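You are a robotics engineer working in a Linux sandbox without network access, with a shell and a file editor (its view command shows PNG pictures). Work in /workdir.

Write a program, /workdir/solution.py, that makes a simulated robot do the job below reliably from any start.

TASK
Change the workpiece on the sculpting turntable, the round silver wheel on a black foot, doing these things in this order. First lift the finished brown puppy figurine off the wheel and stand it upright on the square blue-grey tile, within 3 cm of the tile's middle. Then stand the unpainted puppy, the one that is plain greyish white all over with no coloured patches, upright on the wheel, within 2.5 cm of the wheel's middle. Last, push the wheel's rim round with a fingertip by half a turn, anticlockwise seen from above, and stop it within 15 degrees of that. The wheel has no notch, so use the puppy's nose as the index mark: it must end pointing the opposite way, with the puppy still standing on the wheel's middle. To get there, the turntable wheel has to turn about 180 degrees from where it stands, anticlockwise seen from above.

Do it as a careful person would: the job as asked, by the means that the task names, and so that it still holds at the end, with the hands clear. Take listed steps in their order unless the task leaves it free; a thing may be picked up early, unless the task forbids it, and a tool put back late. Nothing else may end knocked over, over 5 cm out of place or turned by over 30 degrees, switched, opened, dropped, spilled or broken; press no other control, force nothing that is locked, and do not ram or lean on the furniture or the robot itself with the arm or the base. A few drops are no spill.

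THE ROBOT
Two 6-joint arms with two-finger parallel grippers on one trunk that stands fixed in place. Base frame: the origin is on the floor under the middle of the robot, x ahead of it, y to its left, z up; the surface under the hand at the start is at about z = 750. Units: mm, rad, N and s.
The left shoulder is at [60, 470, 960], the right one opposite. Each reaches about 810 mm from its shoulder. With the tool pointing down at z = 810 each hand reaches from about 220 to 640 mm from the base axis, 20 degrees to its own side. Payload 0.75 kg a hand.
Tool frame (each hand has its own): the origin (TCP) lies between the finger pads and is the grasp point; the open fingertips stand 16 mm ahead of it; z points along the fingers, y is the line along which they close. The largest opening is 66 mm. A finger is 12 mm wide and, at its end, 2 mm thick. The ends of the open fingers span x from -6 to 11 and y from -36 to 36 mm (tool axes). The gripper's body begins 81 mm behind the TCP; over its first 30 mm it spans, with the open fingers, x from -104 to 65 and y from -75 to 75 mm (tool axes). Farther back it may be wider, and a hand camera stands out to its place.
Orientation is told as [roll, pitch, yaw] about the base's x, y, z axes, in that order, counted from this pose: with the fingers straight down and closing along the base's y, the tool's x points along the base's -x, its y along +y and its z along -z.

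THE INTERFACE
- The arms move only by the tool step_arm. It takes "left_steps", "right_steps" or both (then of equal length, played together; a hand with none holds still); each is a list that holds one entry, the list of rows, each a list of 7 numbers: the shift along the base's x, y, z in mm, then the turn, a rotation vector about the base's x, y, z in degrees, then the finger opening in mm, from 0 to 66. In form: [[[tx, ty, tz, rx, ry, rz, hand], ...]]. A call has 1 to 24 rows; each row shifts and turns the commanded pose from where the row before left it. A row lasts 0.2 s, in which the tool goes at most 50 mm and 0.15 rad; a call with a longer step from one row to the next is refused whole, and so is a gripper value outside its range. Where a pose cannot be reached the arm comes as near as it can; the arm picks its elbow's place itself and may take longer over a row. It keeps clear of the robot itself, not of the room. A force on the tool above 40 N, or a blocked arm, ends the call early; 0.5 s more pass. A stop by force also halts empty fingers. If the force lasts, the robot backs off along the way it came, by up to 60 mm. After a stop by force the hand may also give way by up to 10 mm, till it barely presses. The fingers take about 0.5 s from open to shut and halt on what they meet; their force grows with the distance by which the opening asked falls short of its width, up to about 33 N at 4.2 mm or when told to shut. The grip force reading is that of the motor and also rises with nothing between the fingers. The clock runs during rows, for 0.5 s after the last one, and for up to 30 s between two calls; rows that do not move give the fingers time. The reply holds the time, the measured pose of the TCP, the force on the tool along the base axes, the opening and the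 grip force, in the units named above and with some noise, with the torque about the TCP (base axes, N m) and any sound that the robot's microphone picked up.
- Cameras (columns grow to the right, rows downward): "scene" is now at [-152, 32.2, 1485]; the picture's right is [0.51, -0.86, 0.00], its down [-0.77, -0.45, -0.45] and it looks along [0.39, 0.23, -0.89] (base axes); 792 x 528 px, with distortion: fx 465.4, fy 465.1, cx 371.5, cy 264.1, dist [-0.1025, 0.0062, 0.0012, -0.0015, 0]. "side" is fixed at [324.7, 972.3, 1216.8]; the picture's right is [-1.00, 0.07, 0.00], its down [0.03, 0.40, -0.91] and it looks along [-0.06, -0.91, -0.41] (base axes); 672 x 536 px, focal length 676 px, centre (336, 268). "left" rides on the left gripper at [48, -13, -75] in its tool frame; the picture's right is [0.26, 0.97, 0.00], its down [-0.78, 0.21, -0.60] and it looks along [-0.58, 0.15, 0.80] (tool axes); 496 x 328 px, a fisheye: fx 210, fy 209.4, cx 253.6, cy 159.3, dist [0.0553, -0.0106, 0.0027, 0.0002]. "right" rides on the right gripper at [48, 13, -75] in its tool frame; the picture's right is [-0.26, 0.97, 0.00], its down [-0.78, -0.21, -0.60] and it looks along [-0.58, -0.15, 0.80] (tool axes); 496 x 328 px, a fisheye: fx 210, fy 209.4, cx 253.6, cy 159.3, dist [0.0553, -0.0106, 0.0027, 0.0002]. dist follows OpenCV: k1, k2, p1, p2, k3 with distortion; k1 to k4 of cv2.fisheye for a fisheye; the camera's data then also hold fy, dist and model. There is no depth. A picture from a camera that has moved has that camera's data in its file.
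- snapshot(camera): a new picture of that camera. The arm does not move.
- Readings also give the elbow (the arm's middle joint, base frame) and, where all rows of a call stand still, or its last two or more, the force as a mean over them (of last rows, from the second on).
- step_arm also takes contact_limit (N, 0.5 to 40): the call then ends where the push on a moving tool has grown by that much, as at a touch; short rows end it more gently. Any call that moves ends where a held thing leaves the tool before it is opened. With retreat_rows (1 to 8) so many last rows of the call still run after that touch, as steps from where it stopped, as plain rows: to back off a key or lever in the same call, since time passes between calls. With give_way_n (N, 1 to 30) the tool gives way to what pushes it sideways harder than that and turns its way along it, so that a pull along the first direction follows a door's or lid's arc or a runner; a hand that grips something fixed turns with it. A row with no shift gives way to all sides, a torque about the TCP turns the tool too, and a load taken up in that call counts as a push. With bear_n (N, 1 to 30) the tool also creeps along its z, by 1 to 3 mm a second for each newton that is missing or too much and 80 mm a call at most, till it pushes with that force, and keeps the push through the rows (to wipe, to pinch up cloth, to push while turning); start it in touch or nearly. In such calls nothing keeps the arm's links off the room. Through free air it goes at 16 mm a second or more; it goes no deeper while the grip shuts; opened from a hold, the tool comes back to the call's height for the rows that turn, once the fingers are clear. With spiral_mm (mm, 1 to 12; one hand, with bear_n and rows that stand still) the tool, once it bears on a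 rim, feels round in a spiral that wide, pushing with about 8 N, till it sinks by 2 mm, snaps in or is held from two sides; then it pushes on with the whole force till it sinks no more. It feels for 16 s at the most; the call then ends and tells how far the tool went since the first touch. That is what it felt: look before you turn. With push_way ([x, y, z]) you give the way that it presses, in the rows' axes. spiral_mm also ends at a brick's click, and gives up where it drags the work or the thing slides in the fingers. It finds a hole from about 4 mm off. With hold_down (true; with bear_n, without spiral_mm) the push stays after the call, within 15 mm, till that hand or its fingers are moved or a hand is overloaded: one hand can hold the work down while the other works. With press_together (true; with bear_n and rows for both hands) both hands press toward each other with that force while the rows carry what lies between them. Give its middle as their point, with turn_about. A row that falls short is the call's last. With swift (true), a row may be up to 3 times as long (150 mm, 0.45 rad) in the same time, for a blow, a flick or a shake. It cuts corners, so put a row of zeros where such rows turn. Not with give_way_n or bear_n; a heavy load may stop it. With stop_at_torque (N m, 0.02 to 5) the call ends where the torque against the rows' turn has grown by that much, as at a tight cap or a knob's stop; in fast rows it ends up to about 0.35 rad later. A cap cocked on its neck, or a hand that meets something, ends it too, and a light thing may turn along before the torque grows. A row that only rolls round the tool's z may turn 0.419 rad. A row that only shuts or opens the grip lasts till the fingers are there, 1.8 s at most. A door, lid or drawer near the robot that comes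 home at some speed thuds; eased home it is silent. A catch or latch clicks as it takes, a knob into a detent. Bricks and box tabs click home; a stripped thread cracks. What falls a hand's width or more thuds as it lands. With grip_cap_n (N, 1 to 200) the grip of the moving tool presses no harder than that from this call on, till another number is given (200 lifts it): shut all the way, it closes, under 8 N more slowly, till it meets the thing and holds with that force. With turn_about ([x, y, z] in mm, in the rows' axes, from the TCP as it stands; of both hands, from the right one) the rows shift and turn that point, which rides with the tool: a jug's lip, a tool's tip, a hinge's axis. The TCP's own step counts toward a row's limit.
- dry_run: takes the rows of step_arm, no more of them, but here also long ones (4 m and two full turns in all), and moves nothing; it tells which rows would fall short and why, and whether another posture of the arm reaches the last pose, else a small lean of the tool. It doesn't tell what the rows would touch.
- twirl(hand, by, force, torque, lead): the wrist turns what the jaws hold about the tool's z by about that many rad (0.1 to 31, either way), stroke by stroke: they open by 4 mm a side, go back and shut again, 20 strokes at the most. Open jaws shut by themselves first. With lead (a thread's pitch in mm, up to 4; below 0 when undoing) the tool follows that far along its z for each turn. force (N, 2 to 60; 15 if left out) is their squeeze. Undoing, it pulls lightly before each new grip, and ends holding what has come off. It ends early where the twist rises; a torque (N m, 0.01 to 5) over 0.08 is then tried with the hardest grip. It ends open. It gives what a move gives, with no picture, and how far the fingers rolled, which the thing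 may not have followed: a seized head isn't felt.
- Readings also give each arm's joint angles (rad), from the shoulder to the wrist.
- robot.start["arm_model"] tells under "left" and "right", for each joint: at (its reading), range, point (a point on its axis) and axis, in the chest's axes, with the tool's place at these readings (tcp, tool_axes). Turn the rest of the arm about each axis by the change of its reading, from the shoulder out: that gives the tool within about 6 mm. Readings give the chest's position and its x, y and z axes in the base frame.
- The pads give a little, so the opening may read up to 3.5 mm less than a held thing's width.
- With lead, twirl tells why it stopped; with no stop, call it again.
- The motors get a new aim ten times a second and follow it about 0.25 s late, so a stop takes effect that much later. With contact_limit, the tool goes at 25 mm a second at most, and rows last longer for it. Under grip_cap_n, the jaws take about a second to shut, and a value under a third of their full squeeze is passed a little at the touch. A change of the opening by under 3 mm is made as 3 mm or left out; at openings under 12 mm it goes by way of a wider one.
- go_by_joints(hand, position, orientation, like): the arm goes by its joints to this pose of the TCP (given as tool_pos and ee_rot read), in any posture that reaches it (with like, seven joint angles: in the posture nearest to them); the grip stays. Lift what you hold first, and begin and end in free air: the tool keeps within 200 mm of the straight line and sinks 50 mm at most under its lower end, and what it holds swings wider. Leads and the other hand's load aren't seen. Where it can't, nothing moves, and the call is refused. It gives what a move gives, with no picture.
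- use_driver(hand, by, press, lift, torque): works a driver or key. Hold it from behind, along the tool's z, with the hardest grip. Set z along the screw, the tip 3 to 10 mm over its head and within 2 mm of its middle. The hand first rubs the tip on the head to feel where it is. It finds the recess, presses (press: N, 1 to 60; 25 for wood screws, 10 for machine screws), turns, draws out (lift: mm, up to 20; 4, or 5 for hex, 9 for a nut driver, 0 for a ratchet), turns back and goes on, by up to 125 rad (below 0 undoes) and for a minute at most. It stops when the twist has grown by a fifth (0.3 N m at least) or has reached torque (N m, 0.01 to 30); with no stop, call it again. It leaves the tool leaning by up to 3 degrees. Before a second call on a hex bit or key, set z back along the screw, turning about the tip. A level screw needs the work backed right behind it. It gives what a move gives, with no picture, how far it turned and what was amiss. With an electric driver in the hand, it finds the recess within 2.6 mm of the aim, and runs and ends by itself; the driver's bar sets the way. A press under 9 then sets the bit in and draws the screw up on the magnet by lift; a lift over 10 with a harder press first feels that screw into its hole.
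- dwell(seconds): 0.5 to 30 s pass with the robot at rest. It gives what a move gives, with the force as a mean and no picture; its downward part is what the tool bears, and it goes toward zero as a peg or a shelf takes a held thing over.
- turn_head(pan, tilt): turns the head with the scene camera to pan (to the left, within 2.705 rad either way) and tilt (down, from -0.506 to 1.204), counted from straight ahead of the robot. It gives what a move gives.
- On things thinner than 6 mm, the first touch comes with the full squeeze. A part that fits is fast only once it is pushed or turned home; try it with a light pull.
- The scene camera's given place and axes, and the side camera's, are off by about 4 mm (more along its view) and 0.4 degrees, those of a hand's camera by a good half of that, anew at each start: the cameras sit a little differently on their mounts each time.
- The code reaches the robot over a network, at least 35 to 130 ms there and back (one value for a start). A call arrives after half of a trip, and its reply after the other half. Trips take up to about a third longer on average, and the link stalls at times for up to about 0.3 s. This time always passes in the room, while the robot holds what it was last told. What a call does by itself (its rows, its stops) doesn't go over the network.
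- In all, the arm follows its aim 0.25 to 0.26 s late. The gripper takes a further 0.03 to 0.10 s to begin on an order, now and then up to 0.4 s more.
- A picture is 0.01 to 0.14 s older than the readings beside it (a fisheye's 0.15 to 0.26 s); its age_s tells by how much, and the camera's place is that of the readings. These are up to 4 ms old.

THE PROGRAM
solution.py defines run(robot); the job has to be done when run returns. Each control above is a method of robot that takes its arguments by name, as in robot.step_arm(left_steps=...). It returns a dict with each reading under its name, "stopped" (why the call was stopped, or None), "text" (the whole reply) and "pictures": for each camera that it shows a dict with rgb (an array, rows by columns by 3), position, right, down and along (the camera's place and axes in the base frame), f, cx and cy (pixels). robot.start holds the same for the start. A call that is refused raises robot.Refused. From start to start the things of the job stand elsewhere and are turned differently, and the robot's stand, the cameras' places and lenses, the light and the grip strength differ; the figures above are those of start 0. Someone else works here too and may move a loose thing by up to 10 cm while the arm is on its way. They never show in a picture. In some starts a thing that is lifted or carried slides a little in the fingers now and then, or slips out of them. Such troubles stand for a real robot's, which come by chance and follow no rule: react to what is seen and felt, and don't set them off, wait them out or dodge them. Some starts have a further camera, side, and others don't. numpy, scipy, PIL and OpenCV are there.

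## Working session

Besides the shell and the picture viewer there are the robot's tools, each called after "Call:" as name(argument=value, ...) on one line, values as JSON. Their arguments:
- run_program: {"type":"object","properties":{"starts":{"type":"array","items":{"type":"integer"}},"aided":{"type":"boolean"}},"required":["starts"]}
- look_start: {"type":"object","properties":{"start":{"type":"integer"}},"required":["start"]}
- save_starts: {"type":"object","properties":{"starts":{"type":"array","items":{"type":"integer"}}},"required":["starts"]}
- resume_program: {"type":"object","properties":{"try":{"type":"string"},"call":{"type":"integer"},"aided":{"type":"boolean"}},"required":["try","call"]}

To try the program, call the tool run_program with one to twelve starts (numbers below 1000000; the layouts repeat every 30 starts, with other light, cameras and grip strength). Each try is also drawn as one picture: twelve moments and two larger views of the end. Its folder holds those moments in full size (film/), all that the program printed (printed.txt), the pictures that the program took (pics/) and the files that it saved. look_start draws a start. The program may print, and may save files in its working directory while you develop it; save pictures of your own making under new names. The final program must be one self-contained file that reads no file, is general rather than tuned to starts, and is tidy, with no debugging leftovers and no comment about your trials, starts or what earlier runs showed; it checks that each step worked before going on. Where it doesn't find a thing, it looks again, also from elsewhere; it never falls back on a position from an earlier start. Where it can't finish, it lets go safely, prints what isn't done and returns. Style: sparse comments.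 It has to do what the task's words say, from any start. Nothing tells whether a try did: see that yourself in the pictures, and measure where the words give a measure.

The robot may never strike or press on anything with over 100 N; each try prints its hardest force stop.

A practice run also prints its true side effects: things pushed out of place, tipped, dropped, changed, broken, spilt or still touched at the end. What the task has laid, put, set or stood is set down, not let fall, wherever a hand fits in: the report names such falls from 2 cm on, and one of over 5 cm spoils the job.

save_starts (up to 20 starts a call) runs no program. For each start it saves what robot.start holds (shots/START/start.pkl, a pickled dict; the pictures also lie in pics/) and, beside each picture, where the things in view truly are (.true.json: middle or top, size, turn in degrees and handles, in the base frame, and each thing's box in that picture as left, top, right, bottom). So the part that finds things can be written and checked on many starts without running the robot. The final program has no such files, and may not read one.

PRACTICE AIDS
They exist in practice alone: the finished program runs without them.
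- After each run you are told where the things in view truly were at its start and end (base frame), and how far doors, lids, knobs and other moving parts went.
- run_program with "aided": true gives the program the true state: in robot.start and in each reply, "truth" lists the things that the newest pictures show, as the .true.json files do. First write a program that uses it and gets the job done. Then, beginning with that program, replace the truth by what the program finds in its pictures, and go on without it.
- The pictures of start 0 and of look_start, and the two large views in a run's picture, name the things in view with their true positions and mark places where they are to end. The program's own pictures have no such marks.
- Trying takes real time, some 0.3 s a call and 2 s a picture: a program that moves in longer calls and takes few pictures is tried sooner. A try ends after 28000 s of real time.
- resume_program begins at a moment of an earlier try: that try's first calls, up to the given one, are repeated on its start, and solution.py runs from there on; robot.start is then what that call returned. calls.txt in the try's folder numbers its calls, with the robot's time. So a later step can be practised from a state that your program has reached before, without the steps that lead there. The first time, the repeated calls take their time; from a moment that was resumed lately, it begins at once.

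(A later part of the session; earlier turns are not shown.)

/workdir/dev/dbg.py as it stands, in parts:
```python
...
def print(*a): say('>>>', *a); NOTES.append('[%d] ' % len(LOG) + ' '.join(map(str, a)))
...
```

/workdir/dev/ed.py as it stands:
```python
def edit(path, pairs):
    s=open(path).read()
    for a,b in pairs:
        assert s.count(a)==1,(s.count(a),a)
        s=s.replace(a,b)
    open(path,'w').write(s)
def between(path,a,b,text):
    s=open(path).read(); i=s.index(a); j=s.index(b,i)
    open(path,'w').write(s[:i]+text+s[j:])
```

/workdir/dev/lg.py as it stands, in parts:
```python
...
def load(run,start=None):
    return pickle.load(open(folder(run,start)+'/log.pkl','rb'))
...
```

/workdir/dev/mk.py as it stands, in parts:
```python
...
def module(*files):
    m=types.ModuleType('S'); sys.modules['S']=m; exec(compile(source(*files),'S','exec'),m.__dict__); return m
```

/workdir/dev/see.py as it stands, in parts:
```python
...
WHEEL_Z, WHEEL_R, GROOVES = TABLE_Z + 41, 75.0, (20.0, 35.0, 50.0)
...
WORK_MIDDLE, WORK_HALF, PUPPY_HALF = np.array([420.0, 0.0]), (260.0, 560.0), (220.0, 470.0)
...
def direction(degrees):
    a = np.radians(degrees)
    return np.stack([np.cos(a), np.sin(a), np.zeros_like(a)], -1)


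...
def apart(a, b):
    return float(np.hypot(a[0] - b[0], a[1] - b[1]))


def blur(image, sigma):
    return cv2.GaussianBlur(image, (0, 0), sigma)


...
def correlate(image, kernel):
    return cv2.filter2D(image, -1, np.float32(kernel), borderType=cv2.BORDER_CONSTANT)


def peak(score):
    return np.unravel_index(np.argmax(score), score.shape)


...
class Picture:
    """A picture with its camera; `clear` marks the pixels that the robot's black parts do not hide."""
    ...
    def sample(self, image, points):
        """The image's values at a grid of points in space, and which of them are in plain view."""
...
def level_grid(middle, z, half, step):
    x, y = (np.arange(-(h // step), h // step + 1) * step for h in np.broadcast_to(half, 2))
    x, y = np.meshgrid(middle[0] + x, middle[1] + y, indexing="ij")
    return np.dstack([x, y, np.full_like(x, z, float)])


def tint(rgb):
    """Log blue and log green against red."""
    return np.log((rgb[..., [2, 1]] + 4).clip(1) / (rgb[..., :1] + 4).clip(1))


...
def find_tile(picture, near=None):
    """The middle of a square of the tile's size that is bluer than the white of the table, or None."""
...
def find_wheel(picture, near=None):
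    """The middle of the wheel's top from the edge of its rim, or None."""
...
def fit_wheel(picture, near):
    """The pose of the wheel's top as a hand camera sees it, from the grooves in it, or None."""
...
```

View /workdir/runs/017_start34/pics/005_scene.png

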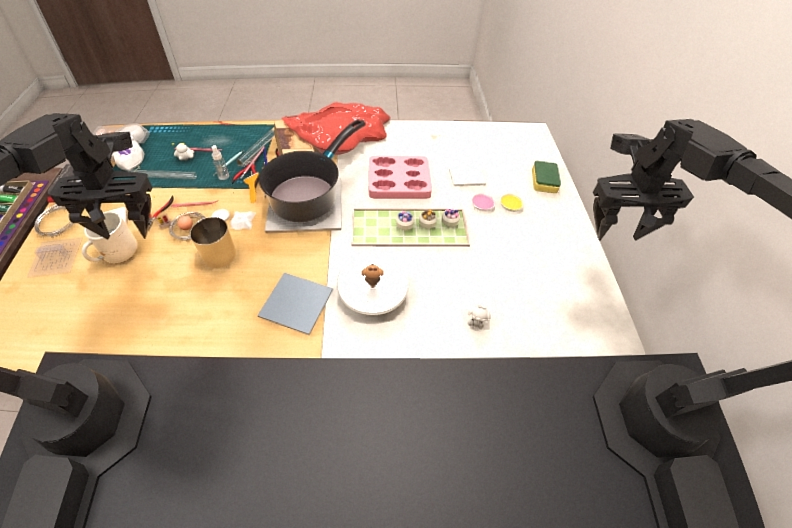

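```bash
cd /workdir/dev; cat lg.py mk.py build.py ed.py; ls ../runs | tr '\n' ' '; cat t26.py | head -30
```

```text
import pickle,glob,numpy as np,cv2,sys
def folder(run,start=None):
    return glob.glob(f'/workdir/runs/{int(run):03d}_start{"*" if start is None else start}')[0]
def load(run,start=None):
    return pickle.load(open(folder(run,start)+'/log.pkl','rb'))
def truth(st):
    return {t['name']:t for t in st['truth'] if 'centre' in t}
def sheet(ims,cols,path,z=1):
    ims=[np.clip(i,0,255).astype(np.uint8) for i in ims]
    h=max(i.shape[0] for i in ims); w=max(i.shape[1] for i in ims)
    ims=[np.pad(i,((0,h-i.shape[0]),(0,w-i.shape[1]),(0,0))) for i in ims]
    while len(ims)%cols: ims.append(ims[0]*0)
    o=np.vstack([np.hstack(ims[k:k+cols]) for k in range(0,len(ims),cols)])
    if z!=1: o=cv2.resize(o,None,fx=z,fy=z,interpolation=cv2.INTER_CUBIC if z>1 else cv2.INTER_AREA)
    cv2.imwrite(path,o[...,::-1])
import pickle,numpy as np,types,sys
NAMES='head body ear ear_tip cheek nose eye bow heart arm foot tail'.split()
def parts_text():
    t=np.array(pickle.load(open('/workdir/dev/parts.pkl','rb'))); t[:,2]-=28
    return '\n'.join('    ('+', '.join(('%.1f'%(v+0.0)) if j not in(6,7) else '%d'%round(v) for j,v in enumerate(r)).replace('-0.0','0.0')+'),  # '+n.replace('_',' ') for r,n in zip(t,NAMES))
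def source(*files):
    return '\n\n'.join(open('/workdir/dev/'+f).read() for f in files).replace('#PARTS',parts_text())
def module(*files):
    m=types.ModuleType('S'); sys.modules['S']=m; exec(compile(source(*files),'S','exec'),m.__dict__); return m
import mk,sys
open('/workdir/solution.py','w').write(mk.source('see.py','act.py',*sys.argv[1:]))
def edit(path, pairs):
    s=open(path).read()
    for a,b in pairs:
        assert s.count(a)==1,(s.count(a),a)
        s=s.replace(a,b)
    open(path,'w').write(s)
def between(path,a,b,text):
    s=open(path).read(); i=s.index(a); j=s.index(b,i)
    open(path,'w').write(s[:i]+text+s[j:])
002_start3 003_start3 004_start3 005_start10 005_start18 005_start6 006_start3 007_start0 007_start1 007_start10 007_start2 007_start4 007_start5 007_start6 007_start7 007_start8 007_start9 008_start4 009_start4 010_start6 011_start6 012_start0 012_start1 012_start4 012_start6 013_start11 013_start12 013_start13 013_start14 014_start11 014_start12 014_start13 014_start14 014_start15 014_start16 014_start17 014_start18 014_start19 014_start3 015_start11 015_start13 015_start18 015_start19 016_start41 016_start43 016_start48 016_start49 017_start30 017_start31 017_start32 017_start33 017_start34 017_start35 017_start36 017_start37 017_start38 017_start39 017_start40 017_start42 import sys,lg,mk,ds,numpy as np,cv2
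from t20 import *
for run,s in ((15,11),(15,13),(15,18),(15,19),(13,14),(14,14),(14,18),(14,16),(14,12)):
    st,L=lg.load(run,s); first=None; n=0; j=layout(s); T={}
    for i,(name,_,k,r) in enumerate(L):
        if name=='turn_head' and k['pan']==0:
            r=L[i+1][3]; p=S.Picture(r['pictures']['scene'])
            for t in r['truth']:
                if 'centre' in t: T[t['name']]=np.array(t['centre'])
            first=first or p; j.overviews=[first,p]; n+=1
            if n>5: break
            b,u=T['brown puppy figurine'],T['unpainted puppy figurine']
            print(run,s,i+2,b,u,j.unchanged(b),j.unchanged(u),[j.unchanged(x) for x in (np.array([274.,162,770]),j.wheel+[0,75,-20])],'new',j.new_places()[:,:2].tolist())
```

Call:
save_starts(starts=[60,61,62,63,64,65,66,67,68,69,70,71,72,73,74,75,76,77,78,79])

```text
shots/60: start.pkl, pics/000_scene.true.json, pics/000_right.true.json, pics/000_left.true.json, pics/000_side.true.json
shots/61: start.pkl, pics/000_scene.true.json, pics/000_right.true.json, pics/000_left.true.json, pics/000_side.true.json
shots/62: start.pkl, pics/000_scene.true.json, pics/000_right.true.json, pics/000_left.true.json, pics/000_side.true.json
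shots/63: start.pkl, pics/000_scene.true.json, pics/000_right.true.json, pics/000_left.true.json, pics/000_side.true.json
shots/64: start.pkl, pics/000_scene.true.json, pics/000_right.true.json, pics/000_left.true.json, pics/000_side.true.json
shots/65: start.pkl, pics/000_scene.true.json, pics/000_right.true.json, pics/000_left.true.json, pics/000_side.true.json
shots/66: start.pkl, pics/000_scene.true.json, pics/000_right.true.json, pics/000_left.true.json, pics/000_side.true.json
shots/67: start.pkl, pics/000_scene.true.json, pics/000_right.true.json, pics/000_left.true.json, pics/000_side.true.json
shots/68: start.pkl, pics/000_scene.true.json, pics/000_right.true.json, pics/000_left.true.json, pics/000_side.true.json
shots/69: start.pkl, pics/000_scene.true.json, pics/000_right.true.json, pics/000_left.true.json, pics/000_side.true.json
shots/70: start.pkl, pics/000_scene.true.json, pics/000_right.true.json, pics/000_left.true.json, pics/000_side.true.json
shots/71: start.pkl, pics/000_scene.true.json, pics/000_right.true.json, pics/000_left.true.json, pics/000_side.true.json
shots/72: start.pkl, pics/000_scene.true.json, pics/000_right.true.json, pics/000_left.true.json, pics/000_side.true.json
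shots/73: start.pkl, pics/000_scene.true.json, pics/000_right.true.json, pics/000_left.true.json, pics/000_side.true.json
shots/74: start.pkl, pics/000_scene.true.json, pics/000_right.true.json, pics/000_left.true.json, pics/000_side.true.json
shots/75: start.pkl, pics/000_scene.true.json, pics/000_right.true.json, pics/000_left.true.json, pics/000_side.true.json
shots/76: start.pkl, pics/000_scene.true.json, pics/000_right.true.json, pics/000_left.true.json, pics/000_side.true.json
shots/77: start.pkl, pics/000_scene.true.json, pics/000_right.true.json, pics/000_left.true.json, pics/000_side.true.json
shots/78: start.pkl, pics/000_scene.true.json, pics/000_right.true.json, pics/000_left.true.json, pics/000_side.true.json
shots/79: start.pkl, pics/000_scene.true.json, pics/000_right.true.json, pics/000_left.true.json, pics/000_side.true.json
```

Call:
save_starts(starts=[90,91,92,93,94,95,96,97,98,99,100,101,102,103,104,105,106,107,108,109])

```text
shots/90: start.pkl, pics/000_scene.true.json, pics/000_right.true.json, pics/000_left.true.json, pics/000_side.true.json
shots/91: start.pkl, pics/000_scene.true.json, pics/000_right.true.json, pics/000_left.true.json, pics/000_side.true.json
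shots/92: start.pkl, pics/000_scene.true.json, pics/000_right.true.json, pics/000_left.true.json, pics/000_side.true.json
shots/93: start.pkl, pics/000_scene.true.json, pics/000_right.true.json, pics/000_left.true.json, pics/000_side.true.json
shots/94: start.pkl, pics/000_scene.true.json, pics/000_right.true.json, pics/000_left.true.json, pics/000_side.true.json
shots/95: start.pkl, pics/000_scene.true.json, pics/000_right.true.json, pics/000_left.true.json, pics/000_side.true.json
shots/96: start.pkl, pics/000_scene.true.json, pics/000_right.true.json, pics/000_left.true.json, pics/000_side.true.json
shots/97: start.pkl, pics/000_scene.true.json, pics/000_right.true.json, pics/000_left.true.json, pics/000_side.true.json
shots/98: start.pkl, pics/000_scene.true.json, pics/000_right.true.json, pics/000_left.true.json, pics/000_side.true.json
shots/99: start.pkl, pics/000_scene.true.json, pics/000_right.true.json, pics/000_left.true.json, pics/000_side.true.json
shots/100: start.pkl, pics/000_scene.true.json, pics/000_right.true.json, pics/000_left.true.json, pics/000_side.true.json
shots/101: start.pkl, pics/000_scene.true.json, pics/000_right.true.json, pics/000_left.true.json, pics/000_side.true.json
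shots/102: start.pkl, pics/000_scene.true.json, pics/000_right.true.json, pics/000_left.true.json, pics/000_side.true.json
shots/103: start.pkl, pics/000_scene.true.json, pics/000_right.true.json, pics/000_left.true.json, pics/000_side.true.json
shots/104: start.pkl, pics/000_scene.true.json, pics/000_right.true.json, pics/000_left.true.json, pics/000_side.true.json
shots/105: start.pkl, pics/000_scene.true.json, pics/000_right.true.json, pics/000_left.true.json, pics/000_side.true.json
shots/106: start.pkl, pics/000_scene.true.json, pics/000_right.true.json, pics/000_left.true.json, pics/000_side.true.json
shots/107: start.pkl, pics/000_scene.true.json, pics/000_right.true.json, pics/000_left.true.json, pics/000_side.true.json
shots/108: start.pkl, pics/000_scene.true.json, pics/000_right.true.json, pics/000_left.true.json, pics/000_side.true.json
shots/109: start.pkl, pics/000_scene.true.json, pics/000_right.true.json, pics/000_left.true.json, pics/000_side.true.json
```

Call:
save_starts(starts=[120,121,122,123,124,125,126,127,128,129,130,131,132,133,134,135,136,137,138,139])

```text
shots/120: start.pkl, pics/000_scene.true.json, pics/000_right.true.json, pics/000_left.true.json, pics/000_side.true.json
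shots/121: start.pkl, pics/000_scene.true.json, pics/000_right.true.json, pics/000_left.true.json, pics/000_side.true.json
shots/122: start.pkl, pics/000_scene.true.json, pics/000_right.true.json, pics/000_left.true.json, pics/000_side.true.json
shots/123: start.pkl, pics/000_scene.true.json, pics/000_right.true.json, pics/000_left.true.json, pics/000_side.true.json
shots/124: start.pkl, pics/000_scene.true.json, pics/000_right.true.json, pics/000_left.true.json, pics/000_side.true.json
shots/125: start.pkl, pics/000_scene.true.json, pics/000_right.true.json, pics/000_left.true.json, pics/000_side.true.json
shots/126: start.pkl, pics/000_scene.true.json, pics/000_right.true.json, pics/000_left.true.json, pics/000_side.true.json
shots/127: start.pkl, pics/000_scene.true.json, pics/000_right.true.json, pics/000_left.true.json, pics/000_side.true.json
shots/128: start.pkl, pics/000_scene.true.json, pics/000_right.true.json, pics/000_left.true.json, pics/000_side.true.json
shots/129: start.pkl, pics/000_scene.true.json, pics/000_right.true.json, pics/000_left.true.json, pics/000_side.true.json
shots/130: start.pkl, pics/000_scene.true.json, pics/000_right.true.json, pics/000_left.true.json, pics/000_side.true.json
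shots/131: start.pkl, pics/000_scene.true.json, pics/000_right.true.json, pics/000_left.true.json, pics/000_side.true.json
shots/132: start.pkl, pics/000_scene.true.json, pics/000_right.true.json, pics/000_left.true.json, pics/000_side.true.json
shots/133: start.pkl, pics/000_scene.true.json, pics/000_right.true.json, pics/000_left.true.json, pics/000_side.true.json
shots/134: start.pkl, pics/000_scene.true.json, pics/000_right.true.json, pics/000_left.true.json, pics/000_side.true.json
shots/135: start.pkl, pics/000_scene.true.json, pics/000_right.true.json, pics/000_left.true.json, pics/000_side.true.json
shots/136: start.pkl, pics/000_scene.true.json, pics/000_right.true.json, pics/000_left.true.json, pics/000_side.true.json
shots/137: start.pkl, pics/000_scene.true.json, pics/000_right.true.json, pics/000_left.true.json, pics/000_side.true.json
shots/138: start.pkl, pics/000_scene.true.json, pics/000_right.true.json, pics/000_left.true.json, pics/000_side.true.json
shots/139: start.pkl, pics/000_scene.true.json, pics/000_right.true.json, pics/000_left.true.json, pics/000_side.true.json
```

```bash
cd /workdir/dev; cat > heads.py <<'E'
import glob,pickle,json,numpy as np,os
def tr(ts): return {t['name']:t for t in ts if 'centre' in t}
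def build():
    out=[]
    for d in sorted(glob.glob('/workdir/shots/*'),key=lambda d:int(d.split('/')[-1])):
        st=pickle.load(open(d+'/start.pkl','rb')); T={}
        for f in glob.glob(d+'/pics/*.true.json'):
            j=json.load(open(f)); T.update(tr(j if isinstance(j,list) else j['things']))
        out.append(('s'+d.split('/')[-1],st['pictures']['scene'],T))
    seen=set()
    for d in sorted(glob.glob('/workdir/runs/01*'),reverse=True):
        s=d.split('start')[-1]
        if s in seen or not os.path.exists(d+'/log.pkl'): continue
        st,L=pickle.load(open(d+'/log.pkl','rb'))
        for i,(name,_,k,r) in enumerate(L):
            if name=='turn_head' and k['pan']==0 and 'truth' in L[i+1][3] and i<8:
                out.append(('r'+s,L[i+1][3]['pictures']['scene'],tr(L[i+1][3]['truth']))); seen.add(s); break
    pickle.dump(out,open('heads.pkl','wb'))
if __name__=='__main__': build()
E
python heads.py; cat > t30.py <<'E'
import pickle,mk,numpy as np,cv2
S=mk.module('see.py','act.py'); globals().update({k:v for k,v in S.__dict__.items() if k[0]!='_'})
np.set_printoptions(precision=2,suppress=True,linewidth=220)
for name,data,T in pickle.load(open('heads.pkl','rb')):
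    picture=Picture(data); step=1.5
    grid = level_grid(WORK_MIDDLE, WHEEL_Z, WORK_HALF, step)
    image, seen = picture.sample(picture.log, grid)
    gx, gy = np.gradient(blur(image, 0.9))
    weight = seen / (gx * gx + gy * gy + 0.012 ** 2)
    x, y, _ = np.moveaxis(level_grid((0, 0), 0, 84, step), -1, 0)
    ring = np.exp(-0.5 * ((np.hypot(x, y) - WHEEL_R) / 1.5) ** 2)
    ring, twice = ring / ring.sum(), 2 * np.arctan2(y, x)
    score = (correlate((gx * gx - gy * gy) * weight, ring * np.cos(twice)) + correlate(2 * gx * gy * weight, ring * np.sin(twice)))
    w=T['turntable wheel']['centre']; d=np.hypot(grid[...,0]-w[0],grid[...,1]-w[1])
    a=peak(score*(d<20)); b=peak(score*(d>40))
    def ins(at):
        pts=grid[at]+direction(np.arange(0,360,10.))[None]*np.array([45,55,65.])[:,None,None]
        rgb,sn=picture.sample(picture.rgb,pts); m=np.median(rgb[sn>0],0) if sn.any() else np.zeros(3)
        return 'b %.2f t %s seen %.1f'%(m[1]/np.percentile(picture.rgb[...,1],90),tint(m)-[picture.grey,picture.grey/2],sn.mean())
    t=find_tile(picture); u=T['grey work tile']['centre']
    print(name,'%.2f'%score[a],ins(a),'| %.2f'%score[b],grid[b][:2].astype(int),ins(b),'| tile',None if t is None else int(apart(t,u)), '***' if score[b]>score[a]-0.1 else '')
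E
python t30.py
```

```text
s0 0.75 b 1.04 t [ 0.01 -0.  ] seen 1.0 | 0.45 [604 222] b 0.56 t [-0.11 -0.13] seen 0.1 | tile 16 
s1 0.66 b 1.20 t [-0. -0.] seen 1.0 | 0.34 [585 -82] b 0.99 t [-0.16  0.05] seen 1.0 | tile 7 
s2 0.73 b 1.17 t [-0.04 -0.02] seen 1.0 | 0.44 [609 114] b 0.58 t [-0.12 -0.15] seen 0.1 | tile 6 
s3 0.82 b 1.25 t [0.06 0.03] seen 1.0 | 0.44 [666 213] b 0.33 t [-0.09 -0.07] seen 1.0 | tile 4 
s4 0.70 b 1.13 t [0.09 0.07] seen 1.0 | 0.37 [540 411] b 0.64 t [-0.53 -0.23] seen 1.0 | tile 2 
s5 0.74 b 1.19 t [-0.03 -0.03] seen 1.0 | 0.46 [591 109] b 0.54 t [-0.12 -0.15] seen 0.2 | tile 7 
s6 0.79 b 1.33 t [0.03 0.01] seen 1.0 | 0.36 [547 397] b 0.63 t [-0.5  -0.22] seen 1.0 | tile 7 
s7 0.80 b 1.03 t [-0.03  0.01] seen 1.0 | 0.52 [607 210] b 0.28 t [-0.14 -0.04] seen 0.9 | tile 7 
s8 0.72 b 1.20 t [0.05 0.03] seen 1.0 | 0.35 [535 357] b 0.66 t [-0.53 -0.24] seen 1.0 | tile 5 
s9 0.73 b 1.21 t [0.06 0.02] seen 1.0 | 0.35 [600 -70] b 0.99 t [-0.09  0.04] seen 1.0 | tile 2 
s10 0.83 b 1.15 t [0.07 0.01] seen 1.0 | 0.56 [594 211] b 0.35 t [-0.08 -0.08] seen 1.0 | tile 8 
s11 0.83 b 1.15 t [0.07 0.06] seen 1.0 | 0.48 [616 228] b 0.35 t [-0.11 -0.05] seen 1.0 | tile 4 
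s12 0.71 b 1.09 t [ 0.01 -0.01] seen 1.0 | 0.35 [543 417] b 0.65 t [-0.54 -0.27] seen 1.0 | tile 7 
s13 0.70 b 1.11 t [-0.06 -0.03] seen 1.0 | 0.37 [ 540 -132] b 0.93 t [-0.21  0.04] seen 1.0 | tile 12 
s14 0.81 b 1.07 t [-0.03 -0.03] seen 1.0 | 0.47 [598 216] b 0.34 t [-0.13 -0.09] seen 1.0 | tile 8 
s15 0.76 b 1.18 t [0.05 0.01] seen 1.0 | 0.46 [595 208] b 0.33 t [-0.09 -0.07] seen 0.9 | tile 11 
s16 0.63 b 1.05 t [0.12 0.06] seen 1.0 | 0.48 [607 210] b 0.54 t [-0.1  -0.12] seen 0.3 | tile 5 
s17 0.83 b 1.12 t [-0.02  0.01] seen 1.0 | 0.51 [607 171] b 0.31 t [-0.12 -0.04] seen 0.9 | tile 6 
s18 0.82 b 1.14 t [0.03 0.02] seen 1.0 | 0.31 [598  13] b 1.02 t [-0.11  0.05] seen 1.0 | tile 7 
s19 0.67 b 1.04 t [-0.02 -0.01] seen 1.0 | 0.35 [592 120] b 0.45 t [-0.1  -0.05] seen 0.1 | tile 4 
s60 0.83 b 1.18 t [-0.03 -0.04] seen 1.0 | 0.55 [601 208] b 0.32 t [-0.14 -0.07] seen 1.0 | tile 7 
s61 0.74 b 1.20 t [0.05 0.03] seen 1.0 | 0.35 [636 111] b 0.58 t [-0.12 -0.12] seen 0.2 | tile 9 
s62 0.73 b 1.21 t [0.02 0.02] seen 1.0 | 0.39 [592 129] b 0.59 t [-0.07 -0.09] seen 0.2 | tile 14 
s63 0.81 b 1.14 t [0.05 0.03] seen 1.0 | 0.34 [639 216] b 0.60 t [-0.08 -0.09] seen 0.2 | tile 4 
s64 0.73 b 1.15 t [0.05 0.03] seen 1.0 | 0.45 [592 165] b 0.54 t [-0.03 -0.1 ] seen 0.2 | tile 8 
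s65 0.52 b 1.16 t [-0. -0.] seen 1.0 | 0.45 [595 121] b 0.62 t [-0.09 -0.13] seen 0.3 | tile 1 ***
s66 0.73 b 1.12 t [0.02 0.03] seen 1.0 | 0.32 [546 -28] b 1.02 t [-0.12  0.05] seen 1.0 | tile 7 
s67 0.81 b 1.15 t [-0.03 -0.01] seen 1.0 | 0.34 [595 210] b 0.56 t [-0.13 -0.13] seen 0.1 | tile 4 
s68 0.79 b 1.17 t [-0.02 -0.01] seen 1.0 | 0.43 [595 111] b 0.57 t [-0.11 -0.13] seen 0.2 | tile 3 
s69 0.71 b 1.17 t [0.01 0.03] seen 1.0 | 0.38 [588 372] b 0.65 t [-0.54 -0.23] seen 1.0 | tile 7 
s70 0.82 b 1.17 t [0.01 0.01] seen 1.0 | 0.39 [585 216] b 0.61 t [-0.06 -0.09] seen 0.2 | tile 4 
s71 0.74 b 1.20 t [0.13 0.09] seen 1.0 | 0.50 [631 226] b 0.29 t [-0.14 -0.08] seen 0.9 | tile 13 
s72 0.76 b 1.16 t [-0.03 -0.02] seen 1.0 | 0.43 [598 165] b 0.57 t [-0.12 -0.14] seen 0.1 | tile 4 
s73 0.71 b 1.21 t [0.04 0.02] seen 1.0 | 0.45 [585  61] b 0.60 t [-0.05 -0.11] seen 0.2 | tile 11 
s74 0.71 b 1.00 t [-0.03 -0.03] seen 1.0 | 0.32 [592 216] b 0.57 t [-0.11 -0.14] seen 0.2 | tile 7 
s75 0.75 b 1.15 t [0.08 0.06] seen 1.0 | 0.44 [603 214] b 0.48 t [-0.04 -0.01] seen 0.3 | tile 13 
s76 0.78 b 1.24 t [0.05 0.03] seen 1.0 | 0.36 [585 210] b 0.60 t [-0.09 -0.04] seen 0.2 | tile 2 
s77 0.79 b 1.23 t [0.08 0.03] seen 1.0 | 0.43 [594 151] b 0.50 t [-0.01 -0.01] seen 0.2 | tile 11 
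s78 0.59 b 1.09 t [0.05 0.02] seen 0.9 | 0.37 [381  40] b 0.89 t [-0.01 -0.01] seen 0.9 | tile 7 
s79 0.68 b 1.16 t [0.04 0.01] seen 1.0 | 0.38 [541 354] b 0.70 t [-0.43 -0.21] seen 1.0 | tile 2 
s90 0.78 b 1.18 t [0.02 0.03] seen 1.0 | 0.52 [634 213] b 0.33 t [-0.2  -0.09] seen 1.0 | tile 18 
s91 0.71 b 1.23 t [0.01 0.02] seen 1.0 | 0.35 [586 363] b 0.66 t [-0.55 -0.23] seen 1.0 | tile 3 
s92 0.63 b 1.12 t [ 0.02 -0.  ] seen 1.0 | 0.33 [532 357] b 0.72 t [-0.48 -0.19] seen 1.0 | tile 8 
s93 0.83 b 1.19 t [-0.05 -0.03] seen 1.0 | 0.35 [642 223] b 0.60 t [-0.11 -0.14] seen 0.2 | tile 8 
s94 0.78 b 1.25 t [-0.02 -0.02] seen 1.0 | 0.49 [595 157] b 0.60 t [-0.11 -0.15] seen 0.3 | tile 12 
s95 0.84 b 1.27 t [-0.  0.] seen 1.0 | 0.39 [553 367] b 0.62 t [-0.53 -0.23] seen 1.0 | tile 12 
s96 0.79 b 1.17 t [-0.03 -0.02] seen 1.0 | 0.40 [604 157] b 0.29 t [-0.13 -0.08] seen 0.9 | tile 10 
s97 0.80 b 1.27 t [0.05 0.04] seen 1.0 | 0.46 [591 219] b 0.58 t [-0.11 -0.14] seen 0.2 | tile 5 
s98 0.78 b 1.28 t [-0.01 -0.01] seen 1.0 | 0.38 [580 117] b 0.61 t [-0.1  -0.14] seen 0.2 | tile 3 
s99 0.67 b 1.10 t [-0.03 -0.01] seen 1.0 | 0.34 [598 414] b 0.82 t [-0.6 -0.2] seen 0.8 | tile 12 
s100 0.79 b 1.22 t [0.03 0.01] seen 1.0 | 0.49 [600 216] b 0.35 t [-0.08 -0.05] seen 1.0 | tile 0 
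s101 0.81 b 1.20 t [-0.01 -0.02] seen 1.0 | 0.58 [594 199] b 0.36 t [-0.2  -0.11] seen 1.0 | tile 16 
s102 0.61 b 1.11 t [0.15 0.08] seen 1.0 | 0.39 [541 400] b 0.63 t [-0.53 -0.22] seen 1.0 | tile 7 
s103 0.46 b 1.11 t [0.16 0.08] seen 1.0 | 0.39 [588  73] b 0.42 t [-0.11 -0.07] seen 0.6 | tile 6 ***
s104 0.80 b 1.27 t [0.04 0.01] seen 1.0 | 0.43 [585 205] b 0.40 t [-0.03 -0.05] seen 0.9 | tile 6 
s105 0.81 b 1.31 t [0.06 0.04] seen 1.0 | 0.40 [546 468] b 0.66 t [-0.49 -0.22] seen 1.0 | tile 4 
s106 0.73 b 1.29 t [0.08 0.05] seen 1.0 | 0.48 [588 213] b 0.32 t [-0.03 -0.03] seen 0.9 | tile 12 
s107 0.81 b 1.32 t [0.11 0.07] seen 1.0 | 0.45 [591 166] b 0.55 t [ 0.01 -0.06] seen 0.2 | tile 2 
s108 0.80 b 1.21 t [-0.04 -0.02] seen 1.0 | 0.38 [625 210] b 0.56 t [-0.12 -0.13] seen 0.2 | tile 8 
s109 0.71 b 1.10 t [ 0.   -0.01] seen 1.0 | 0.45 [592 114] b 0.54 t [-0.1  -0.14] seen 0.3 | tile 7 
s120 0.74 b 1.06 t [0.02 0.01] seen 1.0 | 0.44 [595 219] b 0.59 t [-0.07 -0.11] seen 0.2 | tile 4 
s121 0.75 b 1.25 t [0.08 0.03] seen 1.0 | 0.31 [571 -78] b 1.00 t [-0.1   0.07] seen 1.0 | tile 5 
s122 0.74 b 1.09 t [-0.04 -0.03] seen 1.0 | 0.33 [583 118] b 0.62 t [-0.06 -0.05] seen 0.2 | tile 5 
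s123 0.81 b 1.19 t [0.05 0.03] seen 1.0 | 0.34 [589 460] b 0.65 t [-0.46 -0.2 ] seen 1.0 | tile 0 
s124 0.68 b 1.16 t [0.07 0.04] seen 1.0 | 0.44 [592 159] b 0.60 t [-0.04 -0.1 ] seen 0.3 | tile 6 
s125 0.74 b 1.00 t [-0.02 -0.02] seen 1.0 | 0.36 [555 358] b 0.69 t [-0.54 -0.25] seen 1.0 | tile 11 
s126 0.76 b 0.99 t [-0.03 -0.01] seen 1.0 | 0.33 [553 406] b 0.68 t [-0.52 -0.23] seen 0.9 | tile 7 
s127 0.84 b 1.00 t [-0.02 -0.01] seen 1.0 | 0.53 [618 213] b 0.30 t [-0.15 -0.09] seen 1.0 | tile 8 
s128 0.80 b 1.25 t [0.05 0.05] seen 1.0 | 0.34 [535 -75] b 0.97 t [-0.2   0.07] seen 1.0 | tile 2 
s129 0.59 b 1.17 t [-0.01  0.02] seen 1.0 | 0.46 [379 -45] b 1.07 t [-0.03  0.  ] seen 1.0 | tile 14 
s130 0.84 b 1.20 t [0.06 0.02] seen 1.0 | 0.55 [601 210] b 0.32 t [-0.06 -0.02] seen 1.0 | tile 6 
s131 0.82 b 1.12 t [-0.02 -0.  ] seen 1.0 | 0.58 [606 211] b 0.28 t [-0.18 -0.05] seen 1.0 | tile 8 
s132 0.77 b 1.17 t [0.03 0.02] seen 1.0 | 0.42 [586 159] b 0.57 t [-0.08 -0.05] seen 0.1 | tile 5 
s133 0.74 b 1.20 t [0.06 0.04] seen 1.0 | 0.42 [588  66] b 0.59 t [-0.04 -0.09] seen 0.2 | tile 4 
s134 0.78 b 1.14 t [-0.02 -0.02] seen 1.0 | 0.45 [585 211] b 0.57 t [-0.11 -0.13] seen 0.2 | tile 8 
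s135 0.70 b 1.17 t [0.   0.01] seen 1.0 | 0.31 [586 213] b 0.55 t [-0.06 -0.02] seen 0.2 | tile 4 
s136 0.82 b 1.17 t [-0.01 -0.01] seen 1.0 | 0.34 [547 451] b 0.71 t [-0.52 -0.21] seen 1.0 | tile 9 
s137 0.65 b 1.03 t [-0.03 -0.02] seen 1.0 | 0.33 [589 163] b 0.57 t [-0.07 -0.04] seen 0.1 | tile 2 
s138 0.69 b 1.07 t [-0.01 -0.02] seen 1.0 | 0.32 [480 238] b 0.75 t [0.1  0.07] seen 1.0 | tile 4 
s139 0.75 b 1.19 t [0.05 0.02] seen 1.0 | 0.38 [555 358] b 0.68 t [-0.5  -0.21] seen 1.0 | tile 13 
r42 0.73 b 1.13 t [0.08 0.05] seen 1.0 | 0.54 [610 156] b 0.33 t [-0.25 -0.11] seen 1.0 | tile 11 
r40 0.70 b 1.00 t [-0.02 -0.02] seen 1.0 | 0.47 [604 222] b 0.33 t [-0.14 -0.1 ] seen 1.0 | tile 8 
r39 0.78 b 1.31 t [0.07 0.03] seen 1.0 | 0.48 [651 118] b 0.31 t [-0.12 -0.09] seen 1.0 | tile 6 
r38 0.57 b 1.14 t [0.1  0.05] seen 1.0 | 0.54 [588 132] b 0.40 t [-0.14 -0.05] seen 1.0 | tile 5 ***
r37 0.80 b 1.08 t [0.04 0.03] seen 1.0 | 0.49 [604 204] b 0.33 t [-0.12 -0.05] seen 1.0 | tile 8 
r36 0.65 b 1.13 t [0.12 0.06] seen 1.0 | 0.55 [604 165] b 0.32 t [-0.08 -0.04] seen 1.0 | tile 2 
r35 0.74 b 1.21 t [0.09 0.06] seen 1.0 | 0.59 [597 114] b 0.29 t [-0.11 -0.08] seen 1.0 | tile 3 
r34 0.37 b 1.01 t [0.06 0.03] seen 1.0 | 0.51 [588 166] b 0.36 t [-0.18 -0.09] seen 1.0 | tile 10 ***
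r33 0.71 b 0.92 t [ 0.03 -0.  ] seen 1.0 | 0.44 [669 228] b 0.32 t [-0.11 -0.04] seen 1.0 | tile 6 
r32 0.66 b 1.10 t [ 0.03 -0.  ] seen 1.0 | 0.52 [601 121] b 0.35 t [-0.16 -0.07] seen 1.0 | tile 0 
r31 0.65 b 1.08 t [ 0.   -0.02] seen 1.0 | 0.47 [669 126] b 0.29 t [-0.22 -0.13] seen 1.0 | tile 4 
r30 0.81 b 1.06 t [0.04 0.03] seen 1.0 | 0.56 [597 207] b 0.33 t [-0.09 -0.01] seen 1.0 | tile 9 
r49 0.71 b 1.11 t [0.03 0.01] seen 1.0 | 0.55 [600 121] b 0.29 t [-0.16 -0.1 ] seen 1.0 | tile 8 
r48 0.69 b 1.10 t [0.09 0.08] seen 1.0 | 0.46 [676 217] b 0.30 t [-0.2  -0.05] seen 1.0 | tile 8 
r43 0.75 b 1.13 t [0.02 0.  ] seen 1.0 | 0.52 [618  76] b 0.32 t [-0.19 -0.1 ] seen 1.0 | tile 2 
r41 0.75 b 1.15 t [0.07 0.05] seen 1.0 | 0.51 [618 220] b 0.35 t [-0.14 -0.07] seen 1.0 | tile 1 
r19 0.65 b 1.02 t [-0.01 -0.01] seen 1.0 | 0.54 [603 124] b 0.32 t [-0.17 -0.08] seen 1.0 | tile 5 
r18 0.80 b 1.06 t [0.04 0.02] seen 1.0 | 0.44 [670 216] b 0.30 t [-0.15 -0.07] seen 1.0 | tile 7 
r13 0.73 b 1.13 t [0.02 0.01] seen 1.0 | 0.58 [600  60] b 0.32 t [-0.16 -0.08] seen 1.0 | tile 14 
r11 0.79 b 1.15 t [0.07 0.07] seen 1.0 | 0.48 [607 217] b 0.32 t [-0.12 -0.06] seen 1.0 | tile 4 
r3 0.84 b 1.19 t [0.05 0.02] seen 1.0 | 0.48 [664 214] b 0.31 t [-0.18 -0.08] seen 1.0 | tile 6 
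r17 0.80 b 1.09 t [0.04 0.04] seen 1.0 | 0.56 [613 168] b 0.31 t [-0.1  -0.02] seen 1.0 | tile 8 
r16 0.59 b 1.02 t [0.1  0.05] seen 1.0 | 0.54 [624 214] b 0.32 t [-0.22 -0.1 ] seen 1.0 | tile 7 ***
r15 0.77 b 1.12 t [0.06 0.01] seen 1.0 | 0.54 [594 208] b 0.30 t [-0.07 -0.07] seen 1.0 | tile 11 
r14 0.76 b 1.01 t [0.03 0.  ] seen 1.0 | 0.53 [603 213] b 0.32 t [-0.16 -0.1 ] seen 1.0 | tile 8 
r12 0.71 b 1.06 t [0.02 0.  ] seen 1.0 | 0.52 [606 174] b 0.30 t [-0.17 -0.12] seen 1.0 | tile 8 
r6 0.78 b 1.29 t [0.03 0.02] seen 1.0 | 0.57 [601 162] b 0.31 t [-0.06 -0.  ] seen 1.0 | tile 8 
r4 0.73 b 1.10 t [0.09 0.07] seen 1.0 | 0.49 [619 175] b 0.32 t [-0.2  -0.12] seen 1.0 | tile 3 
r1 0.69 b 1.13 t [-0.01 -0.  ] seen 1.0 | 0.46 [664 115] b 0.29 t [-0.18 -0.1 ] seen 1.0 | tile 7 
r0 0.76 b 1.05 t [0.01 0.  ] seen 1.0 | 0.53 [618 223] b 0.30 t [-0.16 -0.1 ] seen 1.0 | tile 16 
```

```bash
cd /workdir/dev; python - <<'E'
from ed import *
between('see.py','def find_wheel(','def fit_wheel(','''def find_wheel(picture, near=None, refuted=()):
    """The middle of a bright grey disc of the wheel's size, from the edge of its rim, or None."""
    step = 1.5
    grid = level_grid(WORK_MIDDLE, WHEEL_Z, WORK_HALF, step) if near is None else level_grid(near, WHEEL_Z, 200, step)
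    rgb, seen = picture.sample(picture.rgb, grid)
    gx, gy = np.gradient(blur(picture.sample(picture.log, grid)[0], 0.9))
    weight = seen / (gx * gx + gy * gy + 0.012 ** 2)
    x, y, _ = np.moveaxis(level_grid((0, 0), 0, 84, step), -1, 0)
    ring = np.exp(-0.5 * ((np.hypot(x, y) - WHEEL_R) / 1.5) ** 2)
    ring, twice, face = ring / ring.sum(), 2 * np.arctan2(y, x), np.hypot(x, y) < WHEEL_R
    score = (correlate((gx * gx - gy * gy) * weight, ring * np.cos(twice))
             + correlate(2 * gx * gy * weight, ring * np.sin(twice)))
    blue, green = np.moveaxis(tint(blur(rgb, 1.5)), -1, 0)
    silver = (np.abs(blue - picture.grey) < 0.3) & (np.abs(green - blue / 2) < 0.08)
    silver &= rgb[..., 1] > 0.65 * np.percentile(picture.rgb[..., 1], 90)
    score *= correlate(silver * seen, face) / (correlate(seen, face) + 1)
    for place in refuted:
        score[np.linalg.norm(grid - place, axis=-1) < 20] = 0
    at = peak(score)
    return grid[at] if score[at] > 0.25 else None


''')
E
cat > t31.py <<'E'
import pickle,mk,numpy as np,cv2,sys
S=mk.module('see.py','act.py')
got=[]
pk=S.peak
def peak(s): got.append(s); return pk(s)
S.peak=peak
out=[]
for name,data,T in pickle.load(open('heads.pkl','rb')):
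    p=S.Picture(data); w=S.find_wheel(p); s=got.pop(); grid=S.level_grid(S.WORK_MIDDLE,S.WHEEL_Z,S.WORK_HALF,1.5)
    c=T['turntable wheel']['centre']; d=np.hypot(grid[...,0]-c[0],grid[...,1]-c[1])
    b=pk(s*(d>25)); f=pk(s*(d>90))
    out.append((round(float(s[d<25].max()-s[b]),2),name,round(float(s[d<25].max()),2),round(float(s[b]),2),(grid[b]-c)[:2].astype(int).tolist(),round(float(s[f]),2),None if w is None else int(S.apart(w,c))))
for o in sorted(out)[:12]: print(o)
print('far',sorted(o[5] for o in out)[-5:],'err',sorted(o[6] for o in out)[-5:])
E
python t31.py
```

```text
(-0.01, 'r34', 0.34, 0.35, [-32, 0], 0.2, 32)
(0.03, 's103', 0.41, 0.38, [-29, 4], 0.19, 3)
(0.12, 's65', 0.47, 0.35, [-26, 5], 0.2, 5)
(0.14, 'r16', 0.53, 0.39, [-25, -6], 0.17, 4)
(0.14, 'r38', 0.52, 0.37, [-29, 3], 0.18, 4)
(0.15, 's129', 0.53, 0.39, [-36, 3], 0.18, 12)
(0.15, 's78', 0.52, 0.38, [-34, -8], 0.22, 4)
(0.16, 's1', 0.59, 0.43, [-33, -4], 0.22, 6)
(0.17, 'r19', 0.58, 0.41, [-26, 6], 0.22, 2)
(0.18, 'r31', 0.59, 0.4, [-25, 5], 0.2, 5)
(0.18, 's92', 0.57, 0.4, [-29, 0], 0.21, 5)
(0.19, 's102', 0.56, 0.36, [-25, -3], 0.2, 3)
far [0.24, 0.24, 0.25, 0.25, 0.25] err [13, 14, 14, 18, 32]
```

```bash
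cd /workdir/dev; python - <<'E'
from ed import *
edit('see.py',[('''    weight = seen / (gx * gx + gy * gy + 0.012 ** 2)
''','''    gx, gy = seen * [gx, gy] / np.sqrt(gx * gx + gy * gy + 0.012 ** 2)
'''),('''    ring, twice, face = ring / ring.sum(), 2 * np.arctan2(y, x), np.hypot(x, y) < WHEEL_R
    score = (correlate((gx * gx - gy * gy) * weight, ring * np.cos(twice))
             + correlate(2 * gx * gy * weight, ring * np.sin(twice)))
''','''    ring, angle, face = ring / ring.sum(), np.arctan2(y, x), np.hypot(x, y) < WHEEL_R
    edge = correlate(gx * gx - gy * gy, ring * np.cos(2 * angle)) + correlate(2 * gx * gy, ring * np.sin(2 * angle))
    darker_outside = -correlate(gx, ring * np.cos(angle)) - correlate(gy, ring * np.sin(angle))
    score = edge + LAM * darker_outside
''')])
E
for l in 0.3 0.6; do echo $l; sed "s/^got=\[\]/got=[]; S.LAM=$l/" t31.py > t31b.py; python t31b.py | (head -6; tail -1); done
```

```text
0.3
(0.18, 'r34', 0.42, 0.24, [-32, 0], 0.2, 9)
(0.19, 's129', 0.59, 0.41, [-16, 21], 0.25, 13)
(0.27, 's103', 0.54, 0.27, [-28, 2], 0.23, 2)
(0.29, 's78', 0.57, 0.27, [-34, -8], 0.26, 5)
(0.32, 'r16', 0.6, 0.28, [-25, -6], 0.23, 4)
(0.35, 'r31', 0.69, 0.35, [9, 24], 0.23, 5)
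0.6
(0.21, 's129', 0.7, 0.49, [-15, 21], 0.34, 13)
(0.24, 'r34', 0.51, 0.27, [189, -450], 0.27, 9)
(0.32, 's78', 0.64, 0.31, [60, 185], 0.31, 10)
(0.34, 's92', 0.79, 0.45, [21, -91], 0.45, 5)
(0.35, 's103', 0.67, 0.32, [21, -104], 0.32, 2)
(0.37, 's137', 0.74, 0.37, [23, 19], 0.36, 1)
```

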